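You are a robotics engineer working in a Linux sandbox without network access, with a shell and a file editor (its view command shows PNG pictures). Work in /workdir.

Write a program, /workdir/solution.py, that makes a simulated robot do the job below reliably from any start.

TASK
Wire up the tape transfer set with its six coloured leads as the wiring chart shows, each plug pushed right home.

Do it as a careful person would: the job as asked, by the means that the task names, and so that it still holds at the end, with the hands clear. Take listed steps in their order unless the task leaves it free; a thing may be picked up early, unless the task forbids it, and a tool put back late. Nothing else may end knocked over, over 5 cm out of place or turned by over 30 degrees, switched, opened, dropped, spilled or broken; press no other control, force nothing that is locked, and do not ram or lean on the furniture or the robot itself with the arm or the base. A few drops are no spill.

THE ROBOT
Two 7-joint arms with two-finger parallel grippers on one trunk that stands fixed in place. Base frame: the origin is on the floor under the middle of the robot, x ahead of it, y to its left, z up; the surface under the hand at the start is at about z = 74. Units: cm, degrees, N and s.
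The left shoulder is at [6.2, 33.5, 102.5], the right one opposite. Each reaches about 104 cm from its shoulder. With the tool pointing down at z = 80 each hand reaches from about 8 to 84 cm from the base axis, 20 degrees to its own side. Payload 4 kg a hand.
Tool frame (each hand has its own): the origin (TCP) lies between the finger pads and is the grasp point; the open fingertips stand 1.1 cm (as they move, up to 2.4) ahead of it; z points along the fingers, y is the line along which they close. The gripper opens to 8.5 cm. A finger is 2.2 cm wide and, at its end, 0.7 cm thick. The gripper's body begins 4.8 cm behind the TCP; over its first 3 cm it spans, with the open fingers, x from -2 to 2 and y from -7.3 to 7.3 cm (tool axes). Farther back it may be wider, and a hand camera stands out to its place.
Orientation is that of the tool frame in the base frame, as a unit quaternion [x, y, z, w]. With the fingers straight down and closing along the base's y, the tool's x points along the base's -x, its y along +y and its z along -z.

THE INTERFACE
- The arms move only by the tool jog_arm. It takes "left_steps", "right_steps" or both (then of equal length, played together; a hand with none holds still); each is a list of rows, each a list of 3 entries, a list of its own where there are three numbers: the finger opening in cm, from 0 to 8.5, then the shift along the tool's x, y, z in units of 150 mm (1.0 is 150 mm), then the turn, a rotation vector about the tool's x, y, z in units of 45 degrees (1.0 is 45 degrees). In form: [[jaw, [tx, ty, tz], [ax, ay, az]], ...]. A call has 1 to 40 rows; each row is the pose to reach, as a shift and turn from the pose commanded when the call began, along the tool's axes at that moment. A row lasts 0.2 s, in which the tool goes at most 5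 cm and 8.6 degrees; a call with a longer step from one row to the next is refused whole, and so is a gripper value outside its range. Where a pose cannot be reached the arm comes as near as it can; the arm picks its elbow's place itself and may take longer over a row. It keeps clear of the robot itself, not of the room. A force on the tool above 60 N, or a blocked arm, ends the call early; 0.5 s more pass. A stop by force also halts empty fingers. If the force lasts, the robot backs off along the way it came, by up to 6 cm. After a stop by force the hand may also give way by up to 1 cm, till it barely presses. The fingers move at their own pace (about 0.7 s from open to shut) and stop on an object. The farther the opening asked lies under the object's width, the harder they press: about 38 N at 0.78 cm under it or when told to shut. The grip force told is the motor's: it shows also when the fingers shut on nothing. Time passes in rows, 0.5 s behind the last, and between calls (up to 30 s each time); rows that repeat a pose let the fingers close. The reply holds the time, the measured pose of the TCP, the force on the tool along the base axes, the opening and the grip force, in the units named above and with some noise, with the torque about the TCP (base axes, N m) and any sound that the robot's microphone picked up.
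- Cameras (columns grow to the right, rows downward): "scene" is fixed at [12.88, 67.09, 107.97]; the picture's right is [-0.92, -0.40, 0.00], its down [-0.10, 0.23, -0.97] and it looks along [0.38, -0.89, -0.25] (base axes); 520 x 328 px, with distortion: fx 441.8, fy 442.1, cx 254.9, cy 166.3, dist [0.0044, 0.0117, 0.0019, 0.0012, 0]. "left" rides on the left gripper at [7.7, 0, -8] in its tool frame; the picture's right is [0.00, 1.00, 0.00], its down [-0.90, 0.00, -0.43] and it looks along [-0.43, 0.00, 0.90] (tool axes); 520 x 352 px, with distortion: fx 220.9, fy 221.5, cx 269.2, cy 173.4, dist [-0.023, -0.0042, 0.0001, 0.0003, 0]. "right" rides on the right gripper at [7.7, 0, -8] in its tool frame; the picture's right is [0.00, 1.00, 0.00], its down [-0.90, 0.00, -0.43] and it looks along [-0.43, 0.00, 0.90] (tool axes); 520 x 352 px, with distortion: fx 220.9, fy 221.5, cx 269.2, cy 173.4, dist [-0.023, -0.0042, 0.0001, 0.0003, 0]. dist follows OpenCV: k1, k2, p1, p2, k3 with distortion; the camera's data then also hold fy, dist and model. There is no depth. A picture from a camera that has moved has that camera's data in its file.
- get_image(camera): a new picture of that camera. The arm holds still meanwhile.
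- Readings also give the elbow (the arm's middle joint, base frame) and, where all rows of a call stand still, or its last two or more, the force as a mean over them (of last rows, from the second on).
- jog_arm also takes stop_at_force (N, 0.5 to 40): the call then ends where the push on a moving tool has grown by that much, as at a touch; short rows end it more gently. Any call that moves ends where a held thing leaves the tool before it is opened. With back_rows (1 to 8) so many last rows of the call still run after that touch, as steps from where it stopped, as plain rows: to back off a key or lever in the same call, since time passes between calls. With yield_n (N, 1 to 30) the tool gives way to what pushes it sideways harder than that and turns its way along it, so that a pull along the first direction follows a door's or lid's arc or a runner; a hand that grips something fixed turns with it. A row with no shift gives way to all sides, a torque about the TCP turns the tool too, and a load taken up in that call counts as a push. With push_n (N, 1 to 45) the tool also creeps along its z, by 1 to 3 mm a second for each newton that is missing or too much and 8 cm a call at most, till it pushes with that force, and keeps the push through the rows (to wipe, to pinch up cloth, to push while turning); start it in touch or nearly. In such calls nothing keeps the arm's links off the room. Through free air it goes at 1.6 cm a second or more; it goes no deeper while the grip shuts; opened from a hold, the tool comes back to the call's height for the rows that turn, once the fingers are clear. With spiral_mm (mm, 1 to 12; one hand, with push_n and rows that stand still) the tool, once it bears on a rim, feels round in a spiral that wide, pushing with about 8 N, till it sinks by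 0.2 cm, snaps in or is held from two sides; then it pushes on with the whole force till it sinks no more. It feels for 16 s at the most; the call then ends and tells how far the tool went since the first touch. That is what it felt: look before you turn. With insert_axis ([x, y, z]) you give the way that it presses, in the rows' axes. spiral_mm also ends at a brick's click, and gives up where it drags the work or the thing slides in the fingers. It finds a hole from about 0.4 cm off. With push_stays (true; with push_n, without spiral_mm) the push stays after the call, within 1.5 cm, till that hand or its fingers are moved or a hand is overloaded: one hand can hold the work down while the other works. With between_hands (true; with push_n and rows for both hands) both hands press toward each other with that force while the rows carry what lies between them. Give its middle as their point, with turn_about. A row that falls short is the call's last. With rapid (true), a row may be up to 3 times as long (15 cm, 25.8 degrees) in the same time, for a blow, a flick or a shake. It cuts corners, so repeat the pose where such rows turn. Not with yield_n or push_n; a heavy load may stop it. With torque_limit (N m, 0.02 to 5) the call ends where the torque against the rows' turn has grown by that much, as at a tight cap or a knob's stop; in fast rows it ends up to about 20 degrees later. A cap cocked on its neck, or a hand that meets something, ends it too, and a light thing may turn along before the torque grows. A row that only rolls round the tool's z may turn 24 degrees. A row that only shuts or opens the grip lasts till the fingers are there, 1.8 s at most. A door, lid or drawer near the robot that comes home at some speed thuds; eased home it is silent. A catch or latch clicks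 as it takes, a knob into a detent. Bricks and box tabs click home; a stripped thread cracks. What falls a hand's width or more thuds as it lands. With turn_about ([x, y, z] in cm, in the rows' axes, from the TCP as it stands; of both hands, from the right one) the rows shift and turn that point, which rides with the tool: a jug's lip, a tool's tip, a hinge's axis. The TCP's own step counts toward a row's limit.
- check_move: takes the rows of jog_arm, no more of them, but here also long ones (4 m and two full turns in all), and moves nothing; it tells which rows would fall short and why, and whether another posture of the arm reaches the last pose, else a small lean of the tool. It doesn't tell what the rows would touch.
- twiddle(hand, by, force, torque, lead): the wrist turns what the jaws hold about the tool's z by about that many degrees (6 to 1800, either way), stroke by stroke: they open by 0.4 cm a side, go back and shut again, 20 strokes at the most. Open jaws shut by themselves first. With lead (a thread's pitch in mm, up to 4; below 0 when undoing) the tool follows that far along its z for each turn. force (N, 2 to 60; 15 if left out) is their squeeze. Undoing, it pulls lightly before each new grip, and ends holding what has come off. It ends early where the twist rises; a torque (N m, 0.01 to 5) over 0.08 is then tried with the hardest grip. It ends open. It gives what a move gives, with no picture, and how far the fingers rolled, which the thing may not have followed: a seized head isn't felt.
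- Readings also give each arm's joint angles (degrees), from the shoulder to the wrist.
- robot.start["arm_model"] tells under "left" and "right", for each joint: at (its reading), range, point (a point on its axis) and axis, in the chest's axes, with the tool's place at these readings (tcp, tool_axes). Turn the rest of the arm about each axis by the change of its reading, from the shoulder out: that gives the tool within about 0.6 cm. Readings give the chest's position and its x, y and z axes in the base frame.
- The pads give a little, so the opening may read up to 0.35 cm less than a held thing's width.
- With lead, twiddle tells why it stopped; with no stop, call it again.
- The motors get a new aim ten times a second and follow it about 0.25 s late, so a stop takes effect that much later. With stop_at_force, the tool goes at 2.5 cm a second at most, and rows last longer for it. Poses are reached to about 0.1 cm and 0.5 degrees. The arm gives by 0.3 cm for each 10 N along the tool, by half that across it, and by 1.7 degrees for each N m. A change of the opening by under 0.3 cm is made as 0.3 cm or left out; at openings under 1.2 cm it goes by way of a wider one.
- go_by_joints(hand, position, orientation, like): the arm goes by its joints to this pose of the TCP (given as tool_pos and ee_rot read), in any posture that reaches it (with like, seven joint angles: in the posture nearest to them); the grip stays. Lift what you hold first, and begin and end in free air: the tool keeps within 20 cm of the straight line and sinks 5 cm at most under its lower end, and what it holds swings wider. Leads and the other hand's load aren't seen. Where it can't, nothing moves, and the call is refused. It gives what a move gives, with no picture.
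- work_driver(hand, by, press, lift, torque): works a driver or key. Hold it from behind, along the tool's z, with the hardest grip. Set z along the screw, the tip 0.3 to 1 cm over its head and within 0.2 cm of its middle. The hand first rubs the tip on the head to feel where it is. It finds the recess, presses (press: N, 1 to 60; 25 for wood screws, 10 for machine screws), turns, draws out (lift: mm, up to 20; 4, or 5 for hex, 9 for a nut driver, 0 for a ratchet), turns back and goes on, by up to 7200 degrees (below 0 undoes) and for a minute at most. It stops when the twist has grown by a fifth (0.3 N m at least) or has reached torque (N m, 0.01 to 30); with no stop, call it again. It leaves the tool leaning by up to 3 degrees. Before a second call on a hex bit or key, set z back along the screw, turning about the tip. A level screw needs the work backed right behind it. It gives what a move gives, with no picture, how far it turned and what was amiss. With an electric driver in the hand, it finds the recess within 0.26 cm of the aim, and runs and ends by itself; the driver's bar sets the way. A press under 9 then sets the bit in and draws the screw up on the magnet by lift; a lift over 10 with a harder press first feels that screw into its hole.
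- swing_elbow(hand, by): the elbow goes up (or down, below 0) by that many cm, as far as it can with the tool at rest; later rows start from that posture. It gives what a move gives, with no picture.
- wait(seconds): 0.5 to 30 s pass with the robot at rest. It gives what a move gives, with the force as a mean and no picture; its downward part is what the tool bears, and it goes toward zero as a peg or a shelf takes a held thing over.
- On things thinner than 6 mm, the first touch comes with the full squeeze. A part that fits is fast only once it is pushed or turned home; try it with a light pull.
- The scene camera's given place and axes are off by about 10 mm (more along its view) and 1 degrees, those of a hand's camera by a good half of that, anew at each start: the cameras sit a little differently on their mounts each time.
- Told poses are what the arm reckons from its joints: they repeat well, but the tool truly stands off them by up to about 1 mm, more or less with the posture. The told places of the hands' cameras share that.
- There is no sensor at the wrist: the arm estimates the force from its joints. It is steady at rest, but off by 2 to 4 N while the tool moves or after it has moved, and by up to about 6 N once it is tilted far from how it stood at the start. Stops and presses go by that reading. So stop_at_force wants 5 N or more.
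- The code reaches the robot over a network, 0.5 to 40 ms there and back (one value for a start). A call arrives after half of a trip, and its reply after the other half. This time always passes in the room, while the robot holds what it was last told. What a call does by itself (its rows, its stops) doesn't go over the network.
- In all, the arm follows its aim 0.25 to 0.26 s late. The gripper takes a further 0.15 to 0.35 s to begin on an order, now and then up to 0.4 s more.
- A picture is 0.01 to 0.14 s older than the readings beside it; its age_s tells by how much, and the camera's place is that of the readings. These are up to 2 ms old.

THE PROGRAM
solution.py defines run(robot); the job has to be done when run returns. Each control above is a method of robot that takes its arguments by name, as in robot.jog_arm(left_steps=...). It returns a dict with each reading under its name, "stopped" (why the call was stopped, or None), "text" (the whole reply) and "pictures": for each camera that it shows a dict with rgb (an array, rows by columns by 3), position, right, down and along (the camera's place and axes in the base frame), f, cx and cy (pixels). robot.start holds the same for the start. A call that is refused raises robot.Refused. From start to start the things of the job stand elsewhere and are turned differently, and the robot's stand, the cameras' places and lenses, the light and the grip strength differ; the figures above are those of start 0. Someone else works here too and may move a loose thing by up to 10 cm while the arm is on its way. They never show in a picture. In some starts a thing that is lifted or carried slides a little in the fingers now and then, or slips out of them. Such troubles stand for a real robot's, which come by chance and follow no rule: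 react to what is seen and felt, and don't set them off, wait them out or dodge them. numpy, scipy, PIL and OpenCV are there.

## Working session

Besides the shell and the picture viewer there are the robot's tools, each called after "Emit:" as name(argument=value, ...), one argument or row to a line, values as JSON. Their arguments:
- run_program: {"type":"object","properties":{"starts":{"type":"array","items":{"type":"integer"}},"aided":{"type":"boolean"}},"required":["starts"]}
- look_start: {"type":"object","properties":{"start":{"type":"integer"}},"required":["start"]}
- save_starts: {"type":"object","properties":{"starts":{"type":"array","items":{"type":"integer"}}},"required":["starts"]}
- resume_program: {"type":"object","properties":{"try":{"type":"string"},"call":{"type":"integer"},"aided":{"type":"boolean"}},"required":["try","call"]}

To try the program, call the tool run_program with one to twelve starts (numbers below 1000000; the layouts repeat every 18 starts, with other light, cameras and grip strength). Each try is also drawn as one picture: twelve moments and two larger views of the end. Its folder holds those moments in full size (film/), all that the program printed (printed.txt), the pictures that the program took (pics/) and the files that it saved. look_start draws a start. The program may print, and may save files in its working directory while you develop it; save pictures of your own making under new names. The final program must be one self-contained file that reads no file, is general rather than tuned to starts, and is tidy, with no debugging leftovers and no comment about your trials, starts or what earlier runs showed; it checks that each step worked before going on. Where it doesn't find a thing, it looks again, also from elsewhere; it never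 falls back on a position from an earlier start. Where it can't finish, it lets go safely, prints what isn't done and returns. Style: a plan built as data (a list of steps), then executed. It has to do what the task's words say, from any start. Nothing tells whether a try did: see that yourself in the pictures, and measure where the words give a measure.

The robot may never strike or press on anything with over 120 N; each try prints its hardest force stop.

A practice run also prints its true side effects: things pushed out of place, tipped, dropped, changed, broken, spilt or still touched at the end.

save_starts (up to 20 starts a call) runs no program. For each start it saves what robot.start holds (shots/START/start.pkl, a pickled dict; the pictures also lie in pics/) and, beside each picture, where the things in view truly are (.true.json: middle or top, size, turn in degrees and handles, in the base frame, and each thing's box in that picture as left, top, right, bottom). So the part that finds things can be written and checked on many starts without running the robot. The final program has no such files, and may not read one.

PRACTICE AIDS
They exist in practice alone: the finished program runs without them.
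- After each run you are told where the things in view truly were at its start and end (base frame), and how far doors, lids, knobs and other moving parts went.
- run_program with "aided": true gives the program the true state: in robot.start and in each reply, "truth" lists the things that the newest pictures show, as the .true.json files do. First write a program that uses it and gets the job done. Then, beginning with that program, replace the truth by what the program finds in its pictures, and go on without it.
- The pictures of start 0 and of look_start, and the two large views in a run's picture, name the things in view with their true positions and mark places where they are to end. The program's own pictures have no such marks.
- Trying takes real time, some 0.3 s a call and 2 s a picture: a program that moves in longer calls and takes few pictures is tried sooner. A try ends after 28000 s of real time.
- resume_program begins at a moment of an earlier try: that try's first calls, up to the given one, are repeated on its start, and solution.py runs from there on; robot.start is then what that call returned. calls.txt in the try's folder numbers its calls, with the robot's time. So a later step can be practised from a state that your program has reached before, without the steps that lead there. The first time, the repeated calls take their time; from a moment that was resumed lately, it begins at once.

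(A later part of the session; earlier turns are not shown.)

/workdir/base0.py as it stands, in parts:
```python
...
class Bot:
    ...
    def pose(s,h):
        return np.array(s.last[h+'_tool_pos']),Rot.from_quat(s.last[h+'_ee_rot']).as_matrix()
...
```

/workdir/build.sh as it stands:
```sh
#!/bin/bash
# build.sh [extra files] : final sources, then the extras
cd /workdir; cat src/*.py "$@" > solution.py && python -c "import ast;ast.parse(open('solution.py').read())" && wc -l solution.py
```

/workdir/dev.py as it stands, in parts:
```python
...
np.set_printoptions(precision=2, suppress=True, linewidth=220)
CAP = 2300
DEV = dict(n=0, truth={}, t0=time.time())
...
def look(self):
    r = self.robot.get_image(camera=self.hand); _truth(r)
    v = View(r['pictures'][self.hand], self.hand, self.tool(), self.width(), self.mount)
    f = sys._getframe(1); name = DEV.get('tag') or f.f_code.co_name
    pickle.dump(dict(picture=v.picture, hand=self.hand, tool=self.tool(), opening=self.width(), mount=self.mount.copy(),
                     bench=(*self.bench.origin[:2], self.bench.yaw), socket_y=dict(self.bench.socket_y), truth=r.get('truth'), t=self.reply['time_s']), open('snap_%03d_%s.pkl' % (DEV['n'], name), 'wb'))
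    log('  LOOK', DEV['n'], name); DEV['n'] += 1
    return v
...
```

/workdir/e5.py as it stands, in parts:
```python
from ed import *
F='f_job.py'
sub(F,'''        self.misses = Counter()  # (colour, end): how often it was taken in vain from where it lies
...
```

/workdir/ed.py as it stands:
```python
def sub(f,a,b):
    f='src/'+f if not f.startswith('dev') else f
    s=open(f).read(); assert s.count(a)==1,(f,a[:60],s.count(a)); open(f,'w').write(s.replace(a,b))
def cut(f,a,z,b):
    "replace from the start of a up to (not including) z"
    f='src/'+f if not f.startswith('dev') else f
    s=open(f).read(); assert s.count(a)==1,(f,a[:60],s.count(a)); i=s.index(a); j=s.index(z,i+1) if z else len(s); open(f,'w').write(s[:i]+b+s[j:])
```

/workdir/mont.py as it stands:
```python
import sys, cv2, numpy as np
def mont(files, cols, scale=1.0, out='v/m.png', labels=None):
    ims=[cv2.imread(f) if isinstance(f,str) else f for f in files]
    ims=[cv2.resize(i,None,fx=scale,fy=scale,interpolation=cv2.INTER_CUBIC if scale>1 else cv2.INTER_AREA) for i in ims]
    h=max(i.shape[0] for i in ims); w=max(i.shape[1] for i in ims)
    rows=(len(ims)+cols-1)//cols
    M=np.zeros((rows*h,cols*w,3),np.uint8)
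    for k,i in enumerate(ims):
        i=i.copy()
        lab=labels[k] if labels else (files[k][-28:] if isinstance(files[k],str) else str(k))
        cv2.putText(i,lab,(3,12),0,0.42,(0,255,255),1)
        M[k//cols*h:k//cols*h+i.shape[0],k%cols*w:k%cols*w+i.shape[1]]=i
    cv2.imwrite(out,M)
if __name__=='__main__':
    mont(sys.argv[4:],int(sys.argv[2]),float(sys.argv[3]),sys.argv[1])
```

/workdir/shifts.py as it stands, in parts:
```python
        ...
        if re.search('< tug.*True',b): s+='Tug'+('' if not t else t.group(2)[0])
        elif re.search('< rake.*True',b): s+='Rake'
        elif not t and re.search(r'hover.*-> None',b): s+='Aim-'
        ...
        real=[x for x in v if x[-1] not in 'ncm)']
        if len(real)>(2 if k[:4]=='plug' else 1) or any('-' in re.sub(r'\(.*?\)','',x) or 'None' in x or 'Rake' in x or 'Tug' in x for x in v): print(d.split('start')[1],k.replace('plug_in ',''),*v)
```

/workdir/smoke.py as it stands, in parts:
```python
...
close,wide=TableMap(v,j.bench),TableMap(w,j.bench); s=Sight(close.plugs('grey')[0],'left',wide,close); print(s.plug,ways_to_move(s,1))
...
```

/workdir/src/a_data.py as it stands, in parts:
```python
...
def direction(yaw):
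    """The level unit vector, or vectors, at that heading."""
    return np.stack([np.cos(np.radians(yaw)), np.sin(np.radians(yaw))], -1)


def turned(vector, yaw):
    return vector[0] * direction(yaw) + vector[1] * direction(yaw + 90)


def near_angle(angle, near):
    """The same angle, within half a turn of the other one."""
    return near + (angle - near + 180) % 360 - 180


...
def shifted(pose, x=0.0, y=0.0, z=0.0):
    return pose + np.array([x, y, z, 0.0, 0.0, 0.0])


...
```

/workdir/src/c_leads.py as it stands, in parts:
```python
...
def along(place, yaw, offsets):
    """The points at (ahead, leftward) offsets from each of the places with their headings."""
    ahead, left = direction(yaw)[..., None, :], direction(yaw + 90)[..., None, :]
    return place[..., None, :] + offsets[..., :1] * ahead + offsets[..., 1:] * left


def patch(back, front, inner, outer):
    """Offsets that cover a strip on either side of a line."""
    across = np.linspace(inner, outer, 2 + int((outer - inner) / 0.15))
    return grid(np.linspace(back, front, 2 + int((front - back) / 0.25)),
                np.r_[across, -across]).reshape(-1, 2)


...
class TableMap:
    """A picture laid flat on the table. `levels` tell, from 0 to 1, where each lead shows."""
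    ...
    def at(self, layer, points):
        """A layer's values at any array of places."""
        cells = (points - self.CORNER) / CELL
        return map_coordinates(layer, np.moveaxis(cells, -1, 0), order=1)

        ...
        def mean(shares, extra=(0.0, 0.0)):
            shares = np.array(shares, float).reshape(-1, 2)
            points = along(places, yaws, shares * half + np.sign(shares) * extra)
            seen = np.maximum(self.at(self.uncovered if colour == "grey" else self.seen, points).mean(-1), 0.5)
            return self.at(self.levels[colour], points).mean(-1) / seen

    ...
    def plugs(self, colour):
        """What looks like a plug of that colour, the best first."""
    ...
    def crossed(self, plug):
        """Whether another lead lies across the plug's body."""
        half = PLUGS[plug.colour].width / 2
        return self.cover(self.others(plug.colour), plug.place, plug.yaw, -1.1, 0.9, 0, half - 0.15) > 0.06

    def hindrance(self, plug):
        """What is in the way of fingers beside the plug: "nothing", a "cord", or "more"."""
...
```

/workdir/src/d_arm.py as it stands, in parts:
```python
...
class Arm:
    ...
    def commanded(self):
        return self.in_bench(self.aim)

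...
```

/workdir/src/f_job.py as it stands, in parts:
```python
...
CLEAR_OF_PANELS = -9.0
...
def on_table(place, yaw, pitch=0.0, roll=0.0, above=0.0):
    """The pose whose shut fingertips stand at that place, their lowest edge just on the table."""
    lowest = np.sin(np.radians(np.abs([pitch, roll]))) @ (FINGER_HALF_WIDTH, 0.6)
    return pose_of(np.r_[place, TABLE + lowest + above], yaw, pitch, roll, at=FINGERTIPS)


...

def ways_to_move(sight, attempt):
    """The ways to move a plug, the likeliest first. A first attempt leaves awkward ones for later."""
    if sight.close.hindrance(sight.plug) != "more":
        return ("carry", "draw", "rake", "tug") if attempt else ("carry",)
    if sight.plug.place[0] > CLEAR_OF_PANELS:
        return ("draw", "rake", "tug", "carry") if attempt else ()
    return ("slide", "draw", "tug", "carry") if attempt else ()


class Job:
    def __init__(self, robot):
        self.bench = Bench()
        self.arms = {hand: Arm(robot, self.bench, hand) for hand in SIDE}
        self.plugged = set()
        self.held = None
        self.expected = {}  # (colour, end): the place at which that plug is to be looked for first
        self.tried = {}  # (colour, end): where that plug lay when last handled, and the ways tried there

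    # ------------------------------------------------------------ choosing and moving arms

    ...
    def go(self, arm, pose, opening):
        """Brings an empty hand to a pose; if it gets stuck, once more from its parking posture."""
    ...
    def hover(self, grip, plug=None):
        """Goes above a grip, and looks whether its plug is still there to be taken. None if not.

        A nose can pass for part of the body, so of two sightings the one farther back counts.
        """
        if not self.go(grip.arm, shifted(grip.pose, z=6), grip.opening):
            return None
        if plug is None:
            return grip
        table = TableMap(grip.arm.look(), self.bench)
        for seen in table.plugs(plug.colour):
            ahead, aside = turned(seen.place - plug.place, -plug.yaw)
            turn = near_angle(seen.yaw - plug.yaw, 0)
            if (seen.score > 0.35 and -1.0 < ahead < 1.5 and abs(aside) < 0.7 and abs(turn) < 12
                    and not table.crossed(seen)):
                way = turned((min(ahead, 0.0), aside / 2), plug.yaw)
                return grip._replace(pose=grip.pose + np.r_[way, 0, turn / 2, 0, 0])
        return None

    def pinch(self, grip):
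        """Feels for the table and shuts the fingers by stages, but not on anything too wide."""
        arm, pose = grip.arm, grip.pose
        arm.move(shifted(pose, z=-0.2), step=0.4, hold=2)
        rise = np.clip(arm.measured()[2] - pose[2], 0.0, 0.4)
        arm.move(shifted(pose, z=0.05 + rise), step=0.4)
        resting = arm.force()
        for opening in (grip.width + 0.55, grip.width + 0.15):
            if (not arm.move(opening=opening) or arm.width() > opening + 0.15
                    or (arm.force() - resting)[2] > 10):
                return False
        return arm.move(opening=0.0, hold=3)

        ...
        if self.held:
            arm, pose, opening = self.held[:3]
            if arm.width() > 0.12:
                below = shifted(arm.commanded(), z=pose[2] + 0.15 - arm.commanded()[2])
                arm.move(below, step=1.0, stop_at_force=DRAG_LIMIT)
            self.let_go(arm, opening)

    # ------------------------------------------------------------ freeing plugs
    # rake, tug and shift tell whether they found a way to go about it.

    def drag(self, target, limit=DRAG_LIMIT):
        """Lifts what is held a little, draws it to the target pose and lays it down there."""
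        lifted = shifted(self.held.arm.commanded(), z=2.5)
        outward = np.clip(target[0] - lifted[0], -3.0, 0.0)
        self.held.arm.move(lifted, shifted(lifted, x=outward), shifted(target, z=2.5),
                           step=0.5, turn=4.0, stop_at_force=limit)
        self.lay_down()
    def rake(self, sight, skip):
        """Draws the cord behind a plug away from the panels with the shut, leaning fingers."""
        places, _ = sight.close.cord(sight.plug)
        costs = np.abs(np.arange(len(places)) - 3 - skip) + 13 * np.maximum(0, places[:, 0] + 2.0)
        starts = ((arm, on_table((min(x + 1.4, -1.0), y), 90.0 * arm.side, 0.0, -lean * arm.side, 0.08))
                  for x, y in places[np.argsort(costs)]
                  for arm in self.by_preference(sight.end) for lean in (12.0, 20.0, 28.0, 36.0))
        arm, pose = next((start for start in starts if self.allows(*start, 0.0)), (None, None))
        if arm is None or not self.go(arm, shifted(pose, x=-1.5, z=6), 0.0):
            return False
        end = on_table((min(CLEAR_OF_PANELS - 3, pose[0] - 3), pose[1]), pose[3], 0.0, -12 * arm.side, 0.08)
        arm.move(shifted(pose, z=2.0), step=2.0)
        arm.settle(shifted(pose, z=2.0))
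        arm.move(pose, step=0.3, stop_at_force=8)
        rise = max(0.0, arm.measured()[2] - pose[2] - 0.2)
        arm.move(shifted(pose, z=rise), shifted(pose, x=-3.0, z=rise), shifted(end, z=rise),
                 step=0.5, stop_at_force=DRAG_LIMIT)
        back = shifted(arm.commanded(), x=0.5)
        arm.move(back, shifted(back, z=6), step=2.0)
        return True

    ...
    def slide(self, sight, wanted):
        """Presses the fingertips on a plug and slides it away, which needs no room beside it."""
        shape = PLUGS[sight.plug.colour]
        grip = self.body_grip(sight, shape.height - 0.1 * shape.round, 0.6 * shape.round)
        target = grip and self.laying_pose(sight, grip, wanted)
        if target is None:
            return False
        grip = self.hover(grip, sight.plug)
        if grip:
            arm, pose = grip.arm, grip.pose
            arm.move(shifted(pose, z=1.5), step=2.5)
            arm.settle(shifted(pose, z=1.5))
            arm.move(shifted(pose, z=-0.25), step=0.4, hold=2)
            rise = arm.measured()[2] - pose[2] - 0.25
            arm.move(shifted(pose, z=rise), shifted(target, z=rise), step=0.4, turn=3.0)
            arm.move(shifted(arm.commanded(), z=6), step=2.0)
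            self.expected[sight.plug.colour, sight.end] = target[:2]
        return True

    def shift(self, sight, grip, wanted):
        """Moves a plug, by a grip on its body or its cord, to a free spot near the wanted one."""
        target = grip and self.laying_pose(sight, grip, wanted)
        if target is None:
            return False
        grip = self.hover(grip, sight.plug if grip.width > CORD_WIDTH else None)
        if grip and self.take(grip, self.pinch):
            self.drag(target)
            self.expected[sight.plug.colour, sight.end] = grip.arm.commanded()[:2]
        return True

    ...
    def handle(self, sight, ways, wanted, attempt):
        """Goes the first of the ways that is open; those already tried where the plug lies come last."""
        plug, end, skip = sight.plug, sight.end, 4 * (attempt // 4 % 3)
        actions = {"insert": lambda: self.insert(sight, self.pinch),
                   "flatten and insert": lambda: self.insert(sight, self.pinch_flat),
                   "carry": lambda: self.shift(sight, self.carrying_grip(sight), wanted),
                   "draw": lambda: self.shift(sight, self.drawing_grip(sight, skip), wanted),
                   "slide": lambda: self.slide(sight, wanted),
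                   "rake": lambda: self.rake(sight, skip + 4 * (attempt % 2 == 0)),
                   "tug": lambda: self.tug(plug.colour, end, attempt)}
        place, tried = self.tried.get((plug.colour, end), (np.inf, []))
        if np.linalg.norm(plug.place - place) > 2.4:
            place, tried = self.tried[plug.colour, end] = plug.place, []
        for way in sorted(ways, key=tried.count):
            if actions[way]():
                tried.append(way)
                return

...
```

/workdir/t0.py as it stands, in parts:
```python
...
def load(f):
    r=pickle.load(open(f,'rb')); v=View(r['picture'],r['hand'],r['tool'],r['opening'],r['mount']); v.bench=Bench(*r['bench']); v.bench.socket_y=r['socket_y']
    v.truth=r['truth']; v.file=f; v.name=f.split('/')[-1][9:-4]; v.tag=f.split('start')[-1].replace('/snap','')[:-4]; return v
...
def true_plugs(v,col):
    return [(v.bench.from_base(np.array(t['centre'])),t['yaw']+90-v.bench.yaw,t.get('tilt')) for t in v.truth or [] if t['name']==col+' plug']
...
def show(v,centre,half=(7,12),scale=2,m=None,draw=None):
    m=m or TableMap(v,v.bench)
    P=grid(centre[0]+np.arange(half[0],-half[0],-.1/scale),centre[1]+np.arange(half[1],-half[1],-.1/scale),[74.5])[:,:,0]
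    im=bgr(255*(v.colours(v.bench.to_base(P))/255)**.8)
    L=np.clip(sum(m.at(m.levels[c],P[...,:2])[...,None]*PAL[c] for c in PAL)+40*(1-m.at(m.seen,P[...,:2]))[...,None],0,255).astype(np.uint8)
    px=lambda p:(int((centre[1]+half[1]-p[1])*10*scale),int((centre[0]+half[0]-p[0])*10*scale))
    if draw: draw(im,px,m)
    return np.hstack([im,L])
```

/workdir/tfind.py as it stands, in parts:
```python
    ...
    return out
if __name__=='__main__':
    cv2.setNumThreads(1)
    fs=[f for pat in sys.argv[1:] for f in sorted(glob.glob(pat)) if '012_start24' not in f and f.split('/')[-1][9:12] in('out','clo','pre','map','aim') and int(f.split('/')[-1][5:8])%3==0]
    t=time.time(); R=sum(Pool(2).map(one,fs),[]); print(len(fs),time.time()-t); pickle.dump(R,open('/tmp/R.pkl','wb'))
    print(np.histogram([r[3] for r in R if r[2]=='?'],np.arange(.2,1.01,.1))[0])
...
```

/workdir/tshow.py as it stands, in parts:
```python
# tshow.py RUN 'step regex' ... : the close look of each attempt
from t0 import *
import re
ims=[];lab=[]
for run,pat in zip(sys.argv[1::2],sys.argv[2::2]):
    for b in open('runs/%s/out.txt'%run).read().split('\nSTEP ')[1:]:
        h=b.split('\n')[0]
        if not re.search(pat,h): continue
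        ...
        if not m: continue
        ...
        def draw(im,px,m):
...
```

```bash
cd /workdir && cat > tw1.py <<'E'
# white finding, old against new, on every look that shows a white plug
from t0 import *
from multiprocessing import Pool
OLD={}; exec(''.join(open(f).read() for f in sorted(glob.glob('old/src022/*.py'))),OLD)
def one(f):
    v=load(f); T=[t for t in true_plugs(v,'white') if t[0][2]<75.3]; out=[]
    if not T: return out
    for k,cls in enumerate((OLD['TableMap'],TableMap)):
        m=cls(v,v.bench); F=m.plugs('white')
        for c,yaw,_ in T:
            if m.at(m.seen,along(c[:2],yaw,patch(-3,2.,0,1.))).min()<.5: continue
            kind='hover' if v.name=='hover' else 'out' if m.eye[2]>96 else 'close'
            near=[p for p in F if np.linalg.norm(p.place-c[:2])<1.5]
            if near: p=near[0]; e=p.place-c[:2]; out.append((kind,k,p.score,e@direction(yaw),e@direction(yaw+90),near_angle(p.yaw-yaw,0),v.tag))
            else: out.append((kind,k,0,np.nan,np.nan,np.nan,v.tag))
        out+=[('false',k,p.score,0,0,0,v.tag) for p in F if all(np.linalg.norm(p.place-t[0][:2])>4 for t in true_plugs(v,'white'))]
    return out
if __name__=='__main__':
    cv2.setNumThreads(1)
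    fs=[f for pat in sys.argv[1:] for f in sorted(glob.glob('runs/%s/snap*'%pat)) if f.split('/')[-1][9:12] in('map','hov') and int(f.split('/')[-1][5:8])<200]
    R=sum(Pool(2).map(one,fs),[]); pickle.dump(R,open('/tmp/R.pkl','wb'))
    for kind in('out','close','hover','false'):
        for k in(0,1):
            H=np.array([r[2:6] for r in R if r[:2]==(kind,k)]); G=H[np.abs(H[:,3])<30]
            print(kind,k,len(H),'score',np.percentile(H[:,0],[0,3,10,25,50,90,100]),'mean',G[:,1:].mean(0),'sd',G[:,1:].std(0))
E
timeout 570 python3 tw1.py 022_start317 017_start33 022_start308 022_start319 022_start320 | cut -c1-200
```

```text
out 0 114 score [0.   0.   0.   0.34 0.89 1.   1.  ] mean [-0.05  0.03  0.53] sd [0.21 0.11 1.3 ]
out 1 114 score [0.41 0.55 0.62 0.72 0.91 1.   1.  ] mean [-0.05  0.    0.69] sd [0.23 0.12 1.22]
close 0 45 score [0.   0.   0.   0.62 0.86 1.   1.  ] mean [ 0.04 -0.    0.49] sd [0.17 0.12 0.89]
close 1 45 score [0.32 0.55 0.76 0.84 0.98 1.   1.  ] mean [ 0.04 -0.01  0.58] sd [0.1  0.12 0.77]
hover 0 26 score [0.   0.   0.16 0.43 0.69 0.98 1.  ] mean [ 0.09 -0.01  0.19] sd [0.13 0.1  1.25]
hover 1 26 score [0.39 0.39 0.48 0.64 0.71 0.98 1.  ] mean [ 0.08 -0.    0.26] sd [0.13 0.09 1.26]
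false 0 6 score [0.26 0.27 0.27 0.3  0.34 0.5  0.55] mean [0. 0. 0.] sd [0. 0. 0.]
false 1 7 score [0.27 0.27 0.28 0.3  0.34 0.49 0.55] mean [0. 0. 0.] sd [0. 0. 0.]
```

```bash
cd /workdir && sed -i "s/    elif re.search('< rake/    elif re.search('< slide.*True',b) and not re.search(r'hover.*-> None',b): s+='Slide'\n        elif re.search('< rake/; s/'Rake' in x or/'Rake' in x or 'Slide' in x or/" shifts.py && python3 shifts.py 023 | cut -c1-400; grep -A12 ">> slide" runs/023_start319/out.txt | cut -c1-190 | head -40; python3 tshow.py 023_start319 'plug_in'
```

```text
319 blue left 0:(-17,-25,110)m 1:(-17,-25,110)mSlide 2:(-20,-26,124)nP+
>> slide [Plug(blue, [-17.38 -25.08], 109.77, 1.00), [-17.38 -25.08]]
   laying_pose [Plug(blue, [-17.38 -25.08], 109.77, 1.00), Grip(left, [-17.28 -25.36  77.2  109.77   0.     0.  ], 0.00, 1.65, 0.80), [-17.38 -25.08]] -> [-20.9  -26.36  77.2  109.77   0.   
    l travel  [-17.28 -25.36  83.2  109.77   0.     0.  ] e [-0.04 -0.05 -0.03  0.17 -0.    0.  ] F [-0.1 -0.4  0.9] w 0.0 q   t 765.5
  LOOK 4 hover
   hover [Grip(left, [-17.28 -25.36  77.2  109.77   0.     0.  ], 0.00, 1.65, 0.80), Plug(blue, [-17.38 -25.08], 109.77, 1.00)] -> Grip(left, [-17.35 -25.38  77.2  109.85   0.     0.  ], 0.0
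    l slide  [-17.35 -25.38  78.7  109.85   0.     0.  ] e [-0.    0.01 -0.05  0.08  0.03  0.16] F [-0.  -0.3  1.3] w 0.0 q   t 767.0
    l slide  [-17.35 -25.38  76.95 109.85   0.     0.  ] e [-0.04 -0.    0.28  0.08  0.03  0.16] F [-1.9  2.   7.8] w 0.0 q   t 768.9
    l slide  [-20.9  -26.36  76.98 109.77   0.     0.  ] e [ 0.18 -0.04  0.28  0.17 -0.12 -0.23] F [3.1 0.3 6.6] w 0.0 q   t 771.8
    l slide  [-20.9  -26.36  82.98 109.77   0.     0.  ] e [ 0.    0.01  0.04  0.17 -0.    0.  ] F [-0.1 -1.7  1.2] w 0.0 q   t 773.2
 < slide [Plug(blue, [-17.38 -25.08], 109.77, 1.00), [-17.38 -25.08]] -> True
AGAIN plug_in blue left 1 took 17

STEP plug_in blue left n=2 t 773.2
```

View /workdir/v/m.png

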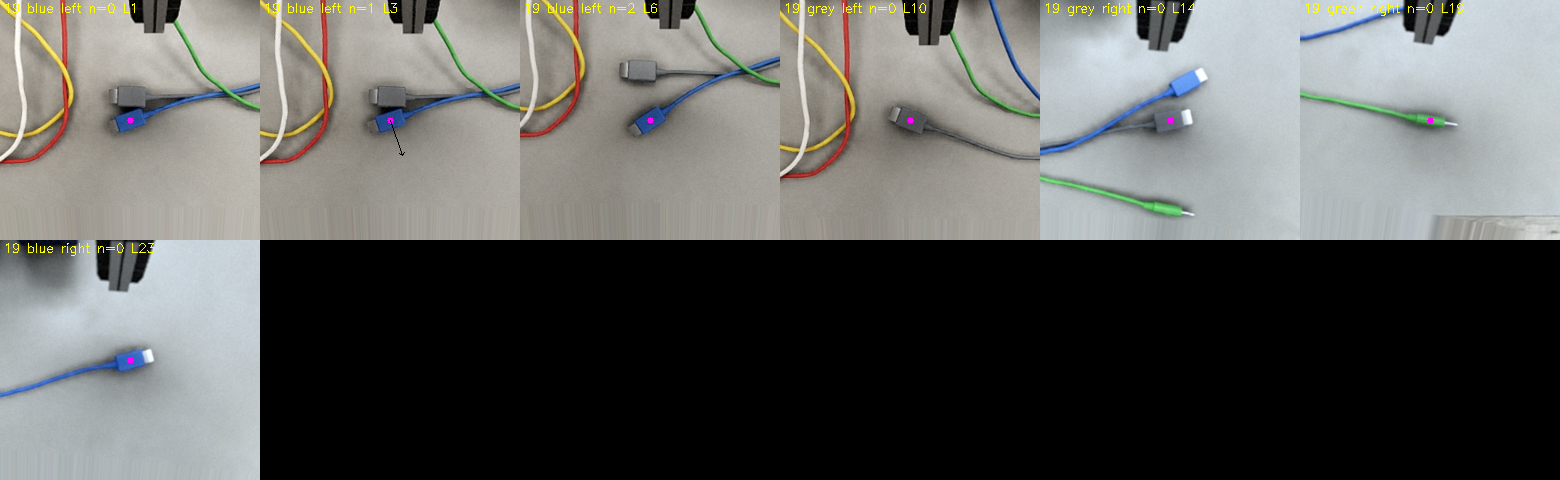

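```bash
cd /workdir && cat > e1.py <<'E'
from ed import *
cut('f_job.py','def ways_to_move(sight, attempt):','class Job:','''def ways_to_move(sight, attempt):
    """The ways to move a plug, the likeliest first. A first attempt leaves awkward ones for later."""
    if sight.close.hindrance(sight.plug) != "more":
        ways = ("carry", "draw", "rake", "slide", "tug") if attempt else ("carry",)
    else:
        ways = ("slide", "draw", "rake", "tug", "carry") if attempt else ()
    return tuple(sorted(ways, key=lambda way: way == "rake" and sight.plug.place[0] < CLEAR_OF_PANELS))


''')
sub('f_job.py','''        self.tried = {}  # (colour, end): where that plug lay when last handled, and the ways tried there
''','''        self.tried = {}  # (colour, end): where that plug lay when last handled, and the ways tried there
        self.unconfirmed = np.inf  # the place of the last plug that didn't show from just above
''')
cut('f_job.py','''        """Goes above a grip, and looks whether''','''    def pinch(self, grip):''','''        """Goes above a grip, and looks whether its plug is still there to be taken. None if not.

        A nose can pass for part of the body, so of two sightings the one farther back counts.
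        A plug that doesn't show from here is taken once it has been found at the same place again.
        """
        if not self.go(grip.arm, shifted(grip.pose, z=6), grip.opening):
            return None
        if plug is None:
            return grip
        table = TableMap(grip.arm.look(), self.bench)
        for seen in table.plugs(plug.colour):
            ahead, aside = turned(seen.place - plug.place, -plug.yaw)
            turn = near_angle(seen.yaw - plug.yaw, 0)
            if seen.score > 0.35 and -1.0 < ahead < 1.5 and abs(aside) < 0.7 and abs(turn) < 12:
                way = turned((min(ahead, 0.0), aside / 2), plug.yaw)
                trimmed = grip._replace(pose=grip.pose + np.r_[way, 0, turn / 2, 0, 0])
                return None if table.crossed(seen) else trimmed
        found_again = np.linalg.norm(plug.place - self.unconfirmed) < 0.5
        self.unconfirmed = plug.place
        return grip if found_again and plug.score > 0.5 and not table.crossed(plug) else None

''')
sub('f_job.py','''for lean in (12.0, 20.0, 28.0, 36.0))''','''for lean in (0.0, 12.0, 20.0, 28.0, 36.0))''')
sub('f_job.py','''        end = on_table((min(CLEAR_OF_PANELS - 3, pose[0] - 3), pose[1]), pose[3], 0.0, -12 * arm.side, 0.08)
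''','''        end = on_table((min(CLEAR_OF_PANELS - 3, pose[0] - 3), pose[1]), pose[3], 0.0,
                       np.clip(pose[5], -12, 12), 0.08)
''')
sub('f_job.py','''        if target is None:
            return False
        grip = self.hover(grip, sight.plug)
''','''        if target is None or sight.close.crossed(sight.plug):
            return False
        grip = self.hover(grip, sight.plug)
''')
sub('f_job.py','''            self.expected[sight.plug.colour, sight.end] = grip.arm.commanded()[:2]
''','''            way = grip.arm.commanded()[:2] - grip.pose[:2]
            self.expected[sight.plug.colour, sight.end] = sight.plug.place + way
''')
sub('f_job.py','''        if np.linalg.norm(plug.place - place) > 2.4:
            place, tried = self.tried[plug.colour, end] = plug.place, []
''','''        if np.linalg.norm(plug.place - place) > 2.4:
            tried = tried if sight.close.hindrance(plug) == "more" else []
            self.tried[plug.colour, end] = plug.place, tried
''')
sub('f_job.py','''"""Goes the first of the ways that is open; those already tried where the plug lies come last."""''','''"""Goes the first of the ways that is open; those that haven't freed the plug so far come last."""''')
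sub('f_job.py','''    # rake, tug and shift tell whether''','''    # rake, tug, slide and shift tell whether''')
E
python3 e1.py && ./build.sh dev.py && timeout 500 python3 smoke.py 2>&1 | tail -5 | cut -c1-200; sed -n 1,60p src/e_survey.py
```

```text
1445 solution.py
rake ['insert', 'flatten and insert', 'carry', 'rake'] set() 0.1
tug ['insert', 'flatten and insert', 'carry', 'rake'] set() 0.4
False (array([-11.7 , -28.19]), []) True
False (array([-11.7 , -28.19]), ['slide']) True
False (array([-11.7 , -28.19]), ['slide', 'tug']) True


# ---------------------------------------------------------------- finding the sockets

# Camera places as (x, y, z, yaw, pitch). Those for finding the row are in the base frame.
ROW_LOOKS = [{"left": (36, 10, 110, 0, 15), "right": (36, -15, 110, 0, 15)},
             {"left": (42, 22, 112, 0, 12), "right": (42, -28, 112, 0, 12)},
             {"left": (30, 0, 108, 0, 22), "right": (30, -5, 108, 0, 22)}]
FAR_LOOKS = {"left": [(-29, -6, 100, 20, -10), (-21, 0, 99, 10, 20), (-21, -28, 99, 15, 24)],
             "right": [(-27, -58, 101, -20, -14), (-21, -48, 99, -10, 20), (-21, -16, 99, -20, 24)]}
NEAR_LOOKS = {"left": [(-11, -3, 96, 0, 10), (-17, -14, 91, 0, 25), (-12, -26, 96, 0, 15)],
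              "right": [(-15, -54, 96, -10, 20), (-17, -42, 92, 0, 25), (-11, -17, 96, 0, 10)]}


def camera_pose(x, y, z, yaw, pitch):
    return pose_of((x, y, z), yaw, pitch, at=CAMERA)


def views_from(arm, places):
    poses = [camera_pose(*place) for place in places]
    return [arm.look() for pose in poses if arm.reaches(pose) and arm.travel(pose, opening=0.0)]


def calibrate(bench, arms, views):
    """Fits the sockets' places and the cameras' mounts. False if the pictures don't bear it out."""
    mounts = {hand: arm.mount for hand, arm in arms.items()}
    tips = [find_fingertip([view for view in views if view.hand == hand]) for hand in arms]
    for search in (2.5, 0.8, 0.4):
        sightings = [(view, find_sockets(view, bench, search)) for view in views]
        if None in tips or not any(pixels for _, pixels in sightings):
            return False
        miss = adjust(bench, mounts, sightings, tips)
    found = [{name for view, pixels in sightings if view.hand == hand for name in pixels} for hand in arms]
    return (miss < 0.5 and min(map(len, found)) >= 5 and len(set.union(*found)) >= 11
            and all(np.degrees(np.linalg.norm(mount[3:])) < 4 for mount in mounts.values()))


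def survey(bench, arms, row_looks):
    """Finds the row of sockets from high up, then measures it from afar and from close by."""
    bench.place(0.0, 0.0, 0.0)
    rows, views = [], []
    for arm in arms.values():
        arm.mount[:] = 0
        rows += [find_row(view) for view in views_from(arm, [row_looks[arm.hand]])]
        arm.park()
    if not rows or max(rows)[0] < 2.0:
        return False
    bench.place(*max(rows)[1:])
    for looks in (FAR_LOOKS, NEAR_LOOKS):
        for arm in arms.values():
            views += views_from(arm, looks[arm.hand])
            arm.park()
        if not calibrate(bench, arms, views):
            return False
    return True
```

```bash
cd /workdir && sed -i 's/^CAP = 2300/CAP = 2800/' dev.py && ./build.sh dev.py
```

```text
1445 solution.py
```

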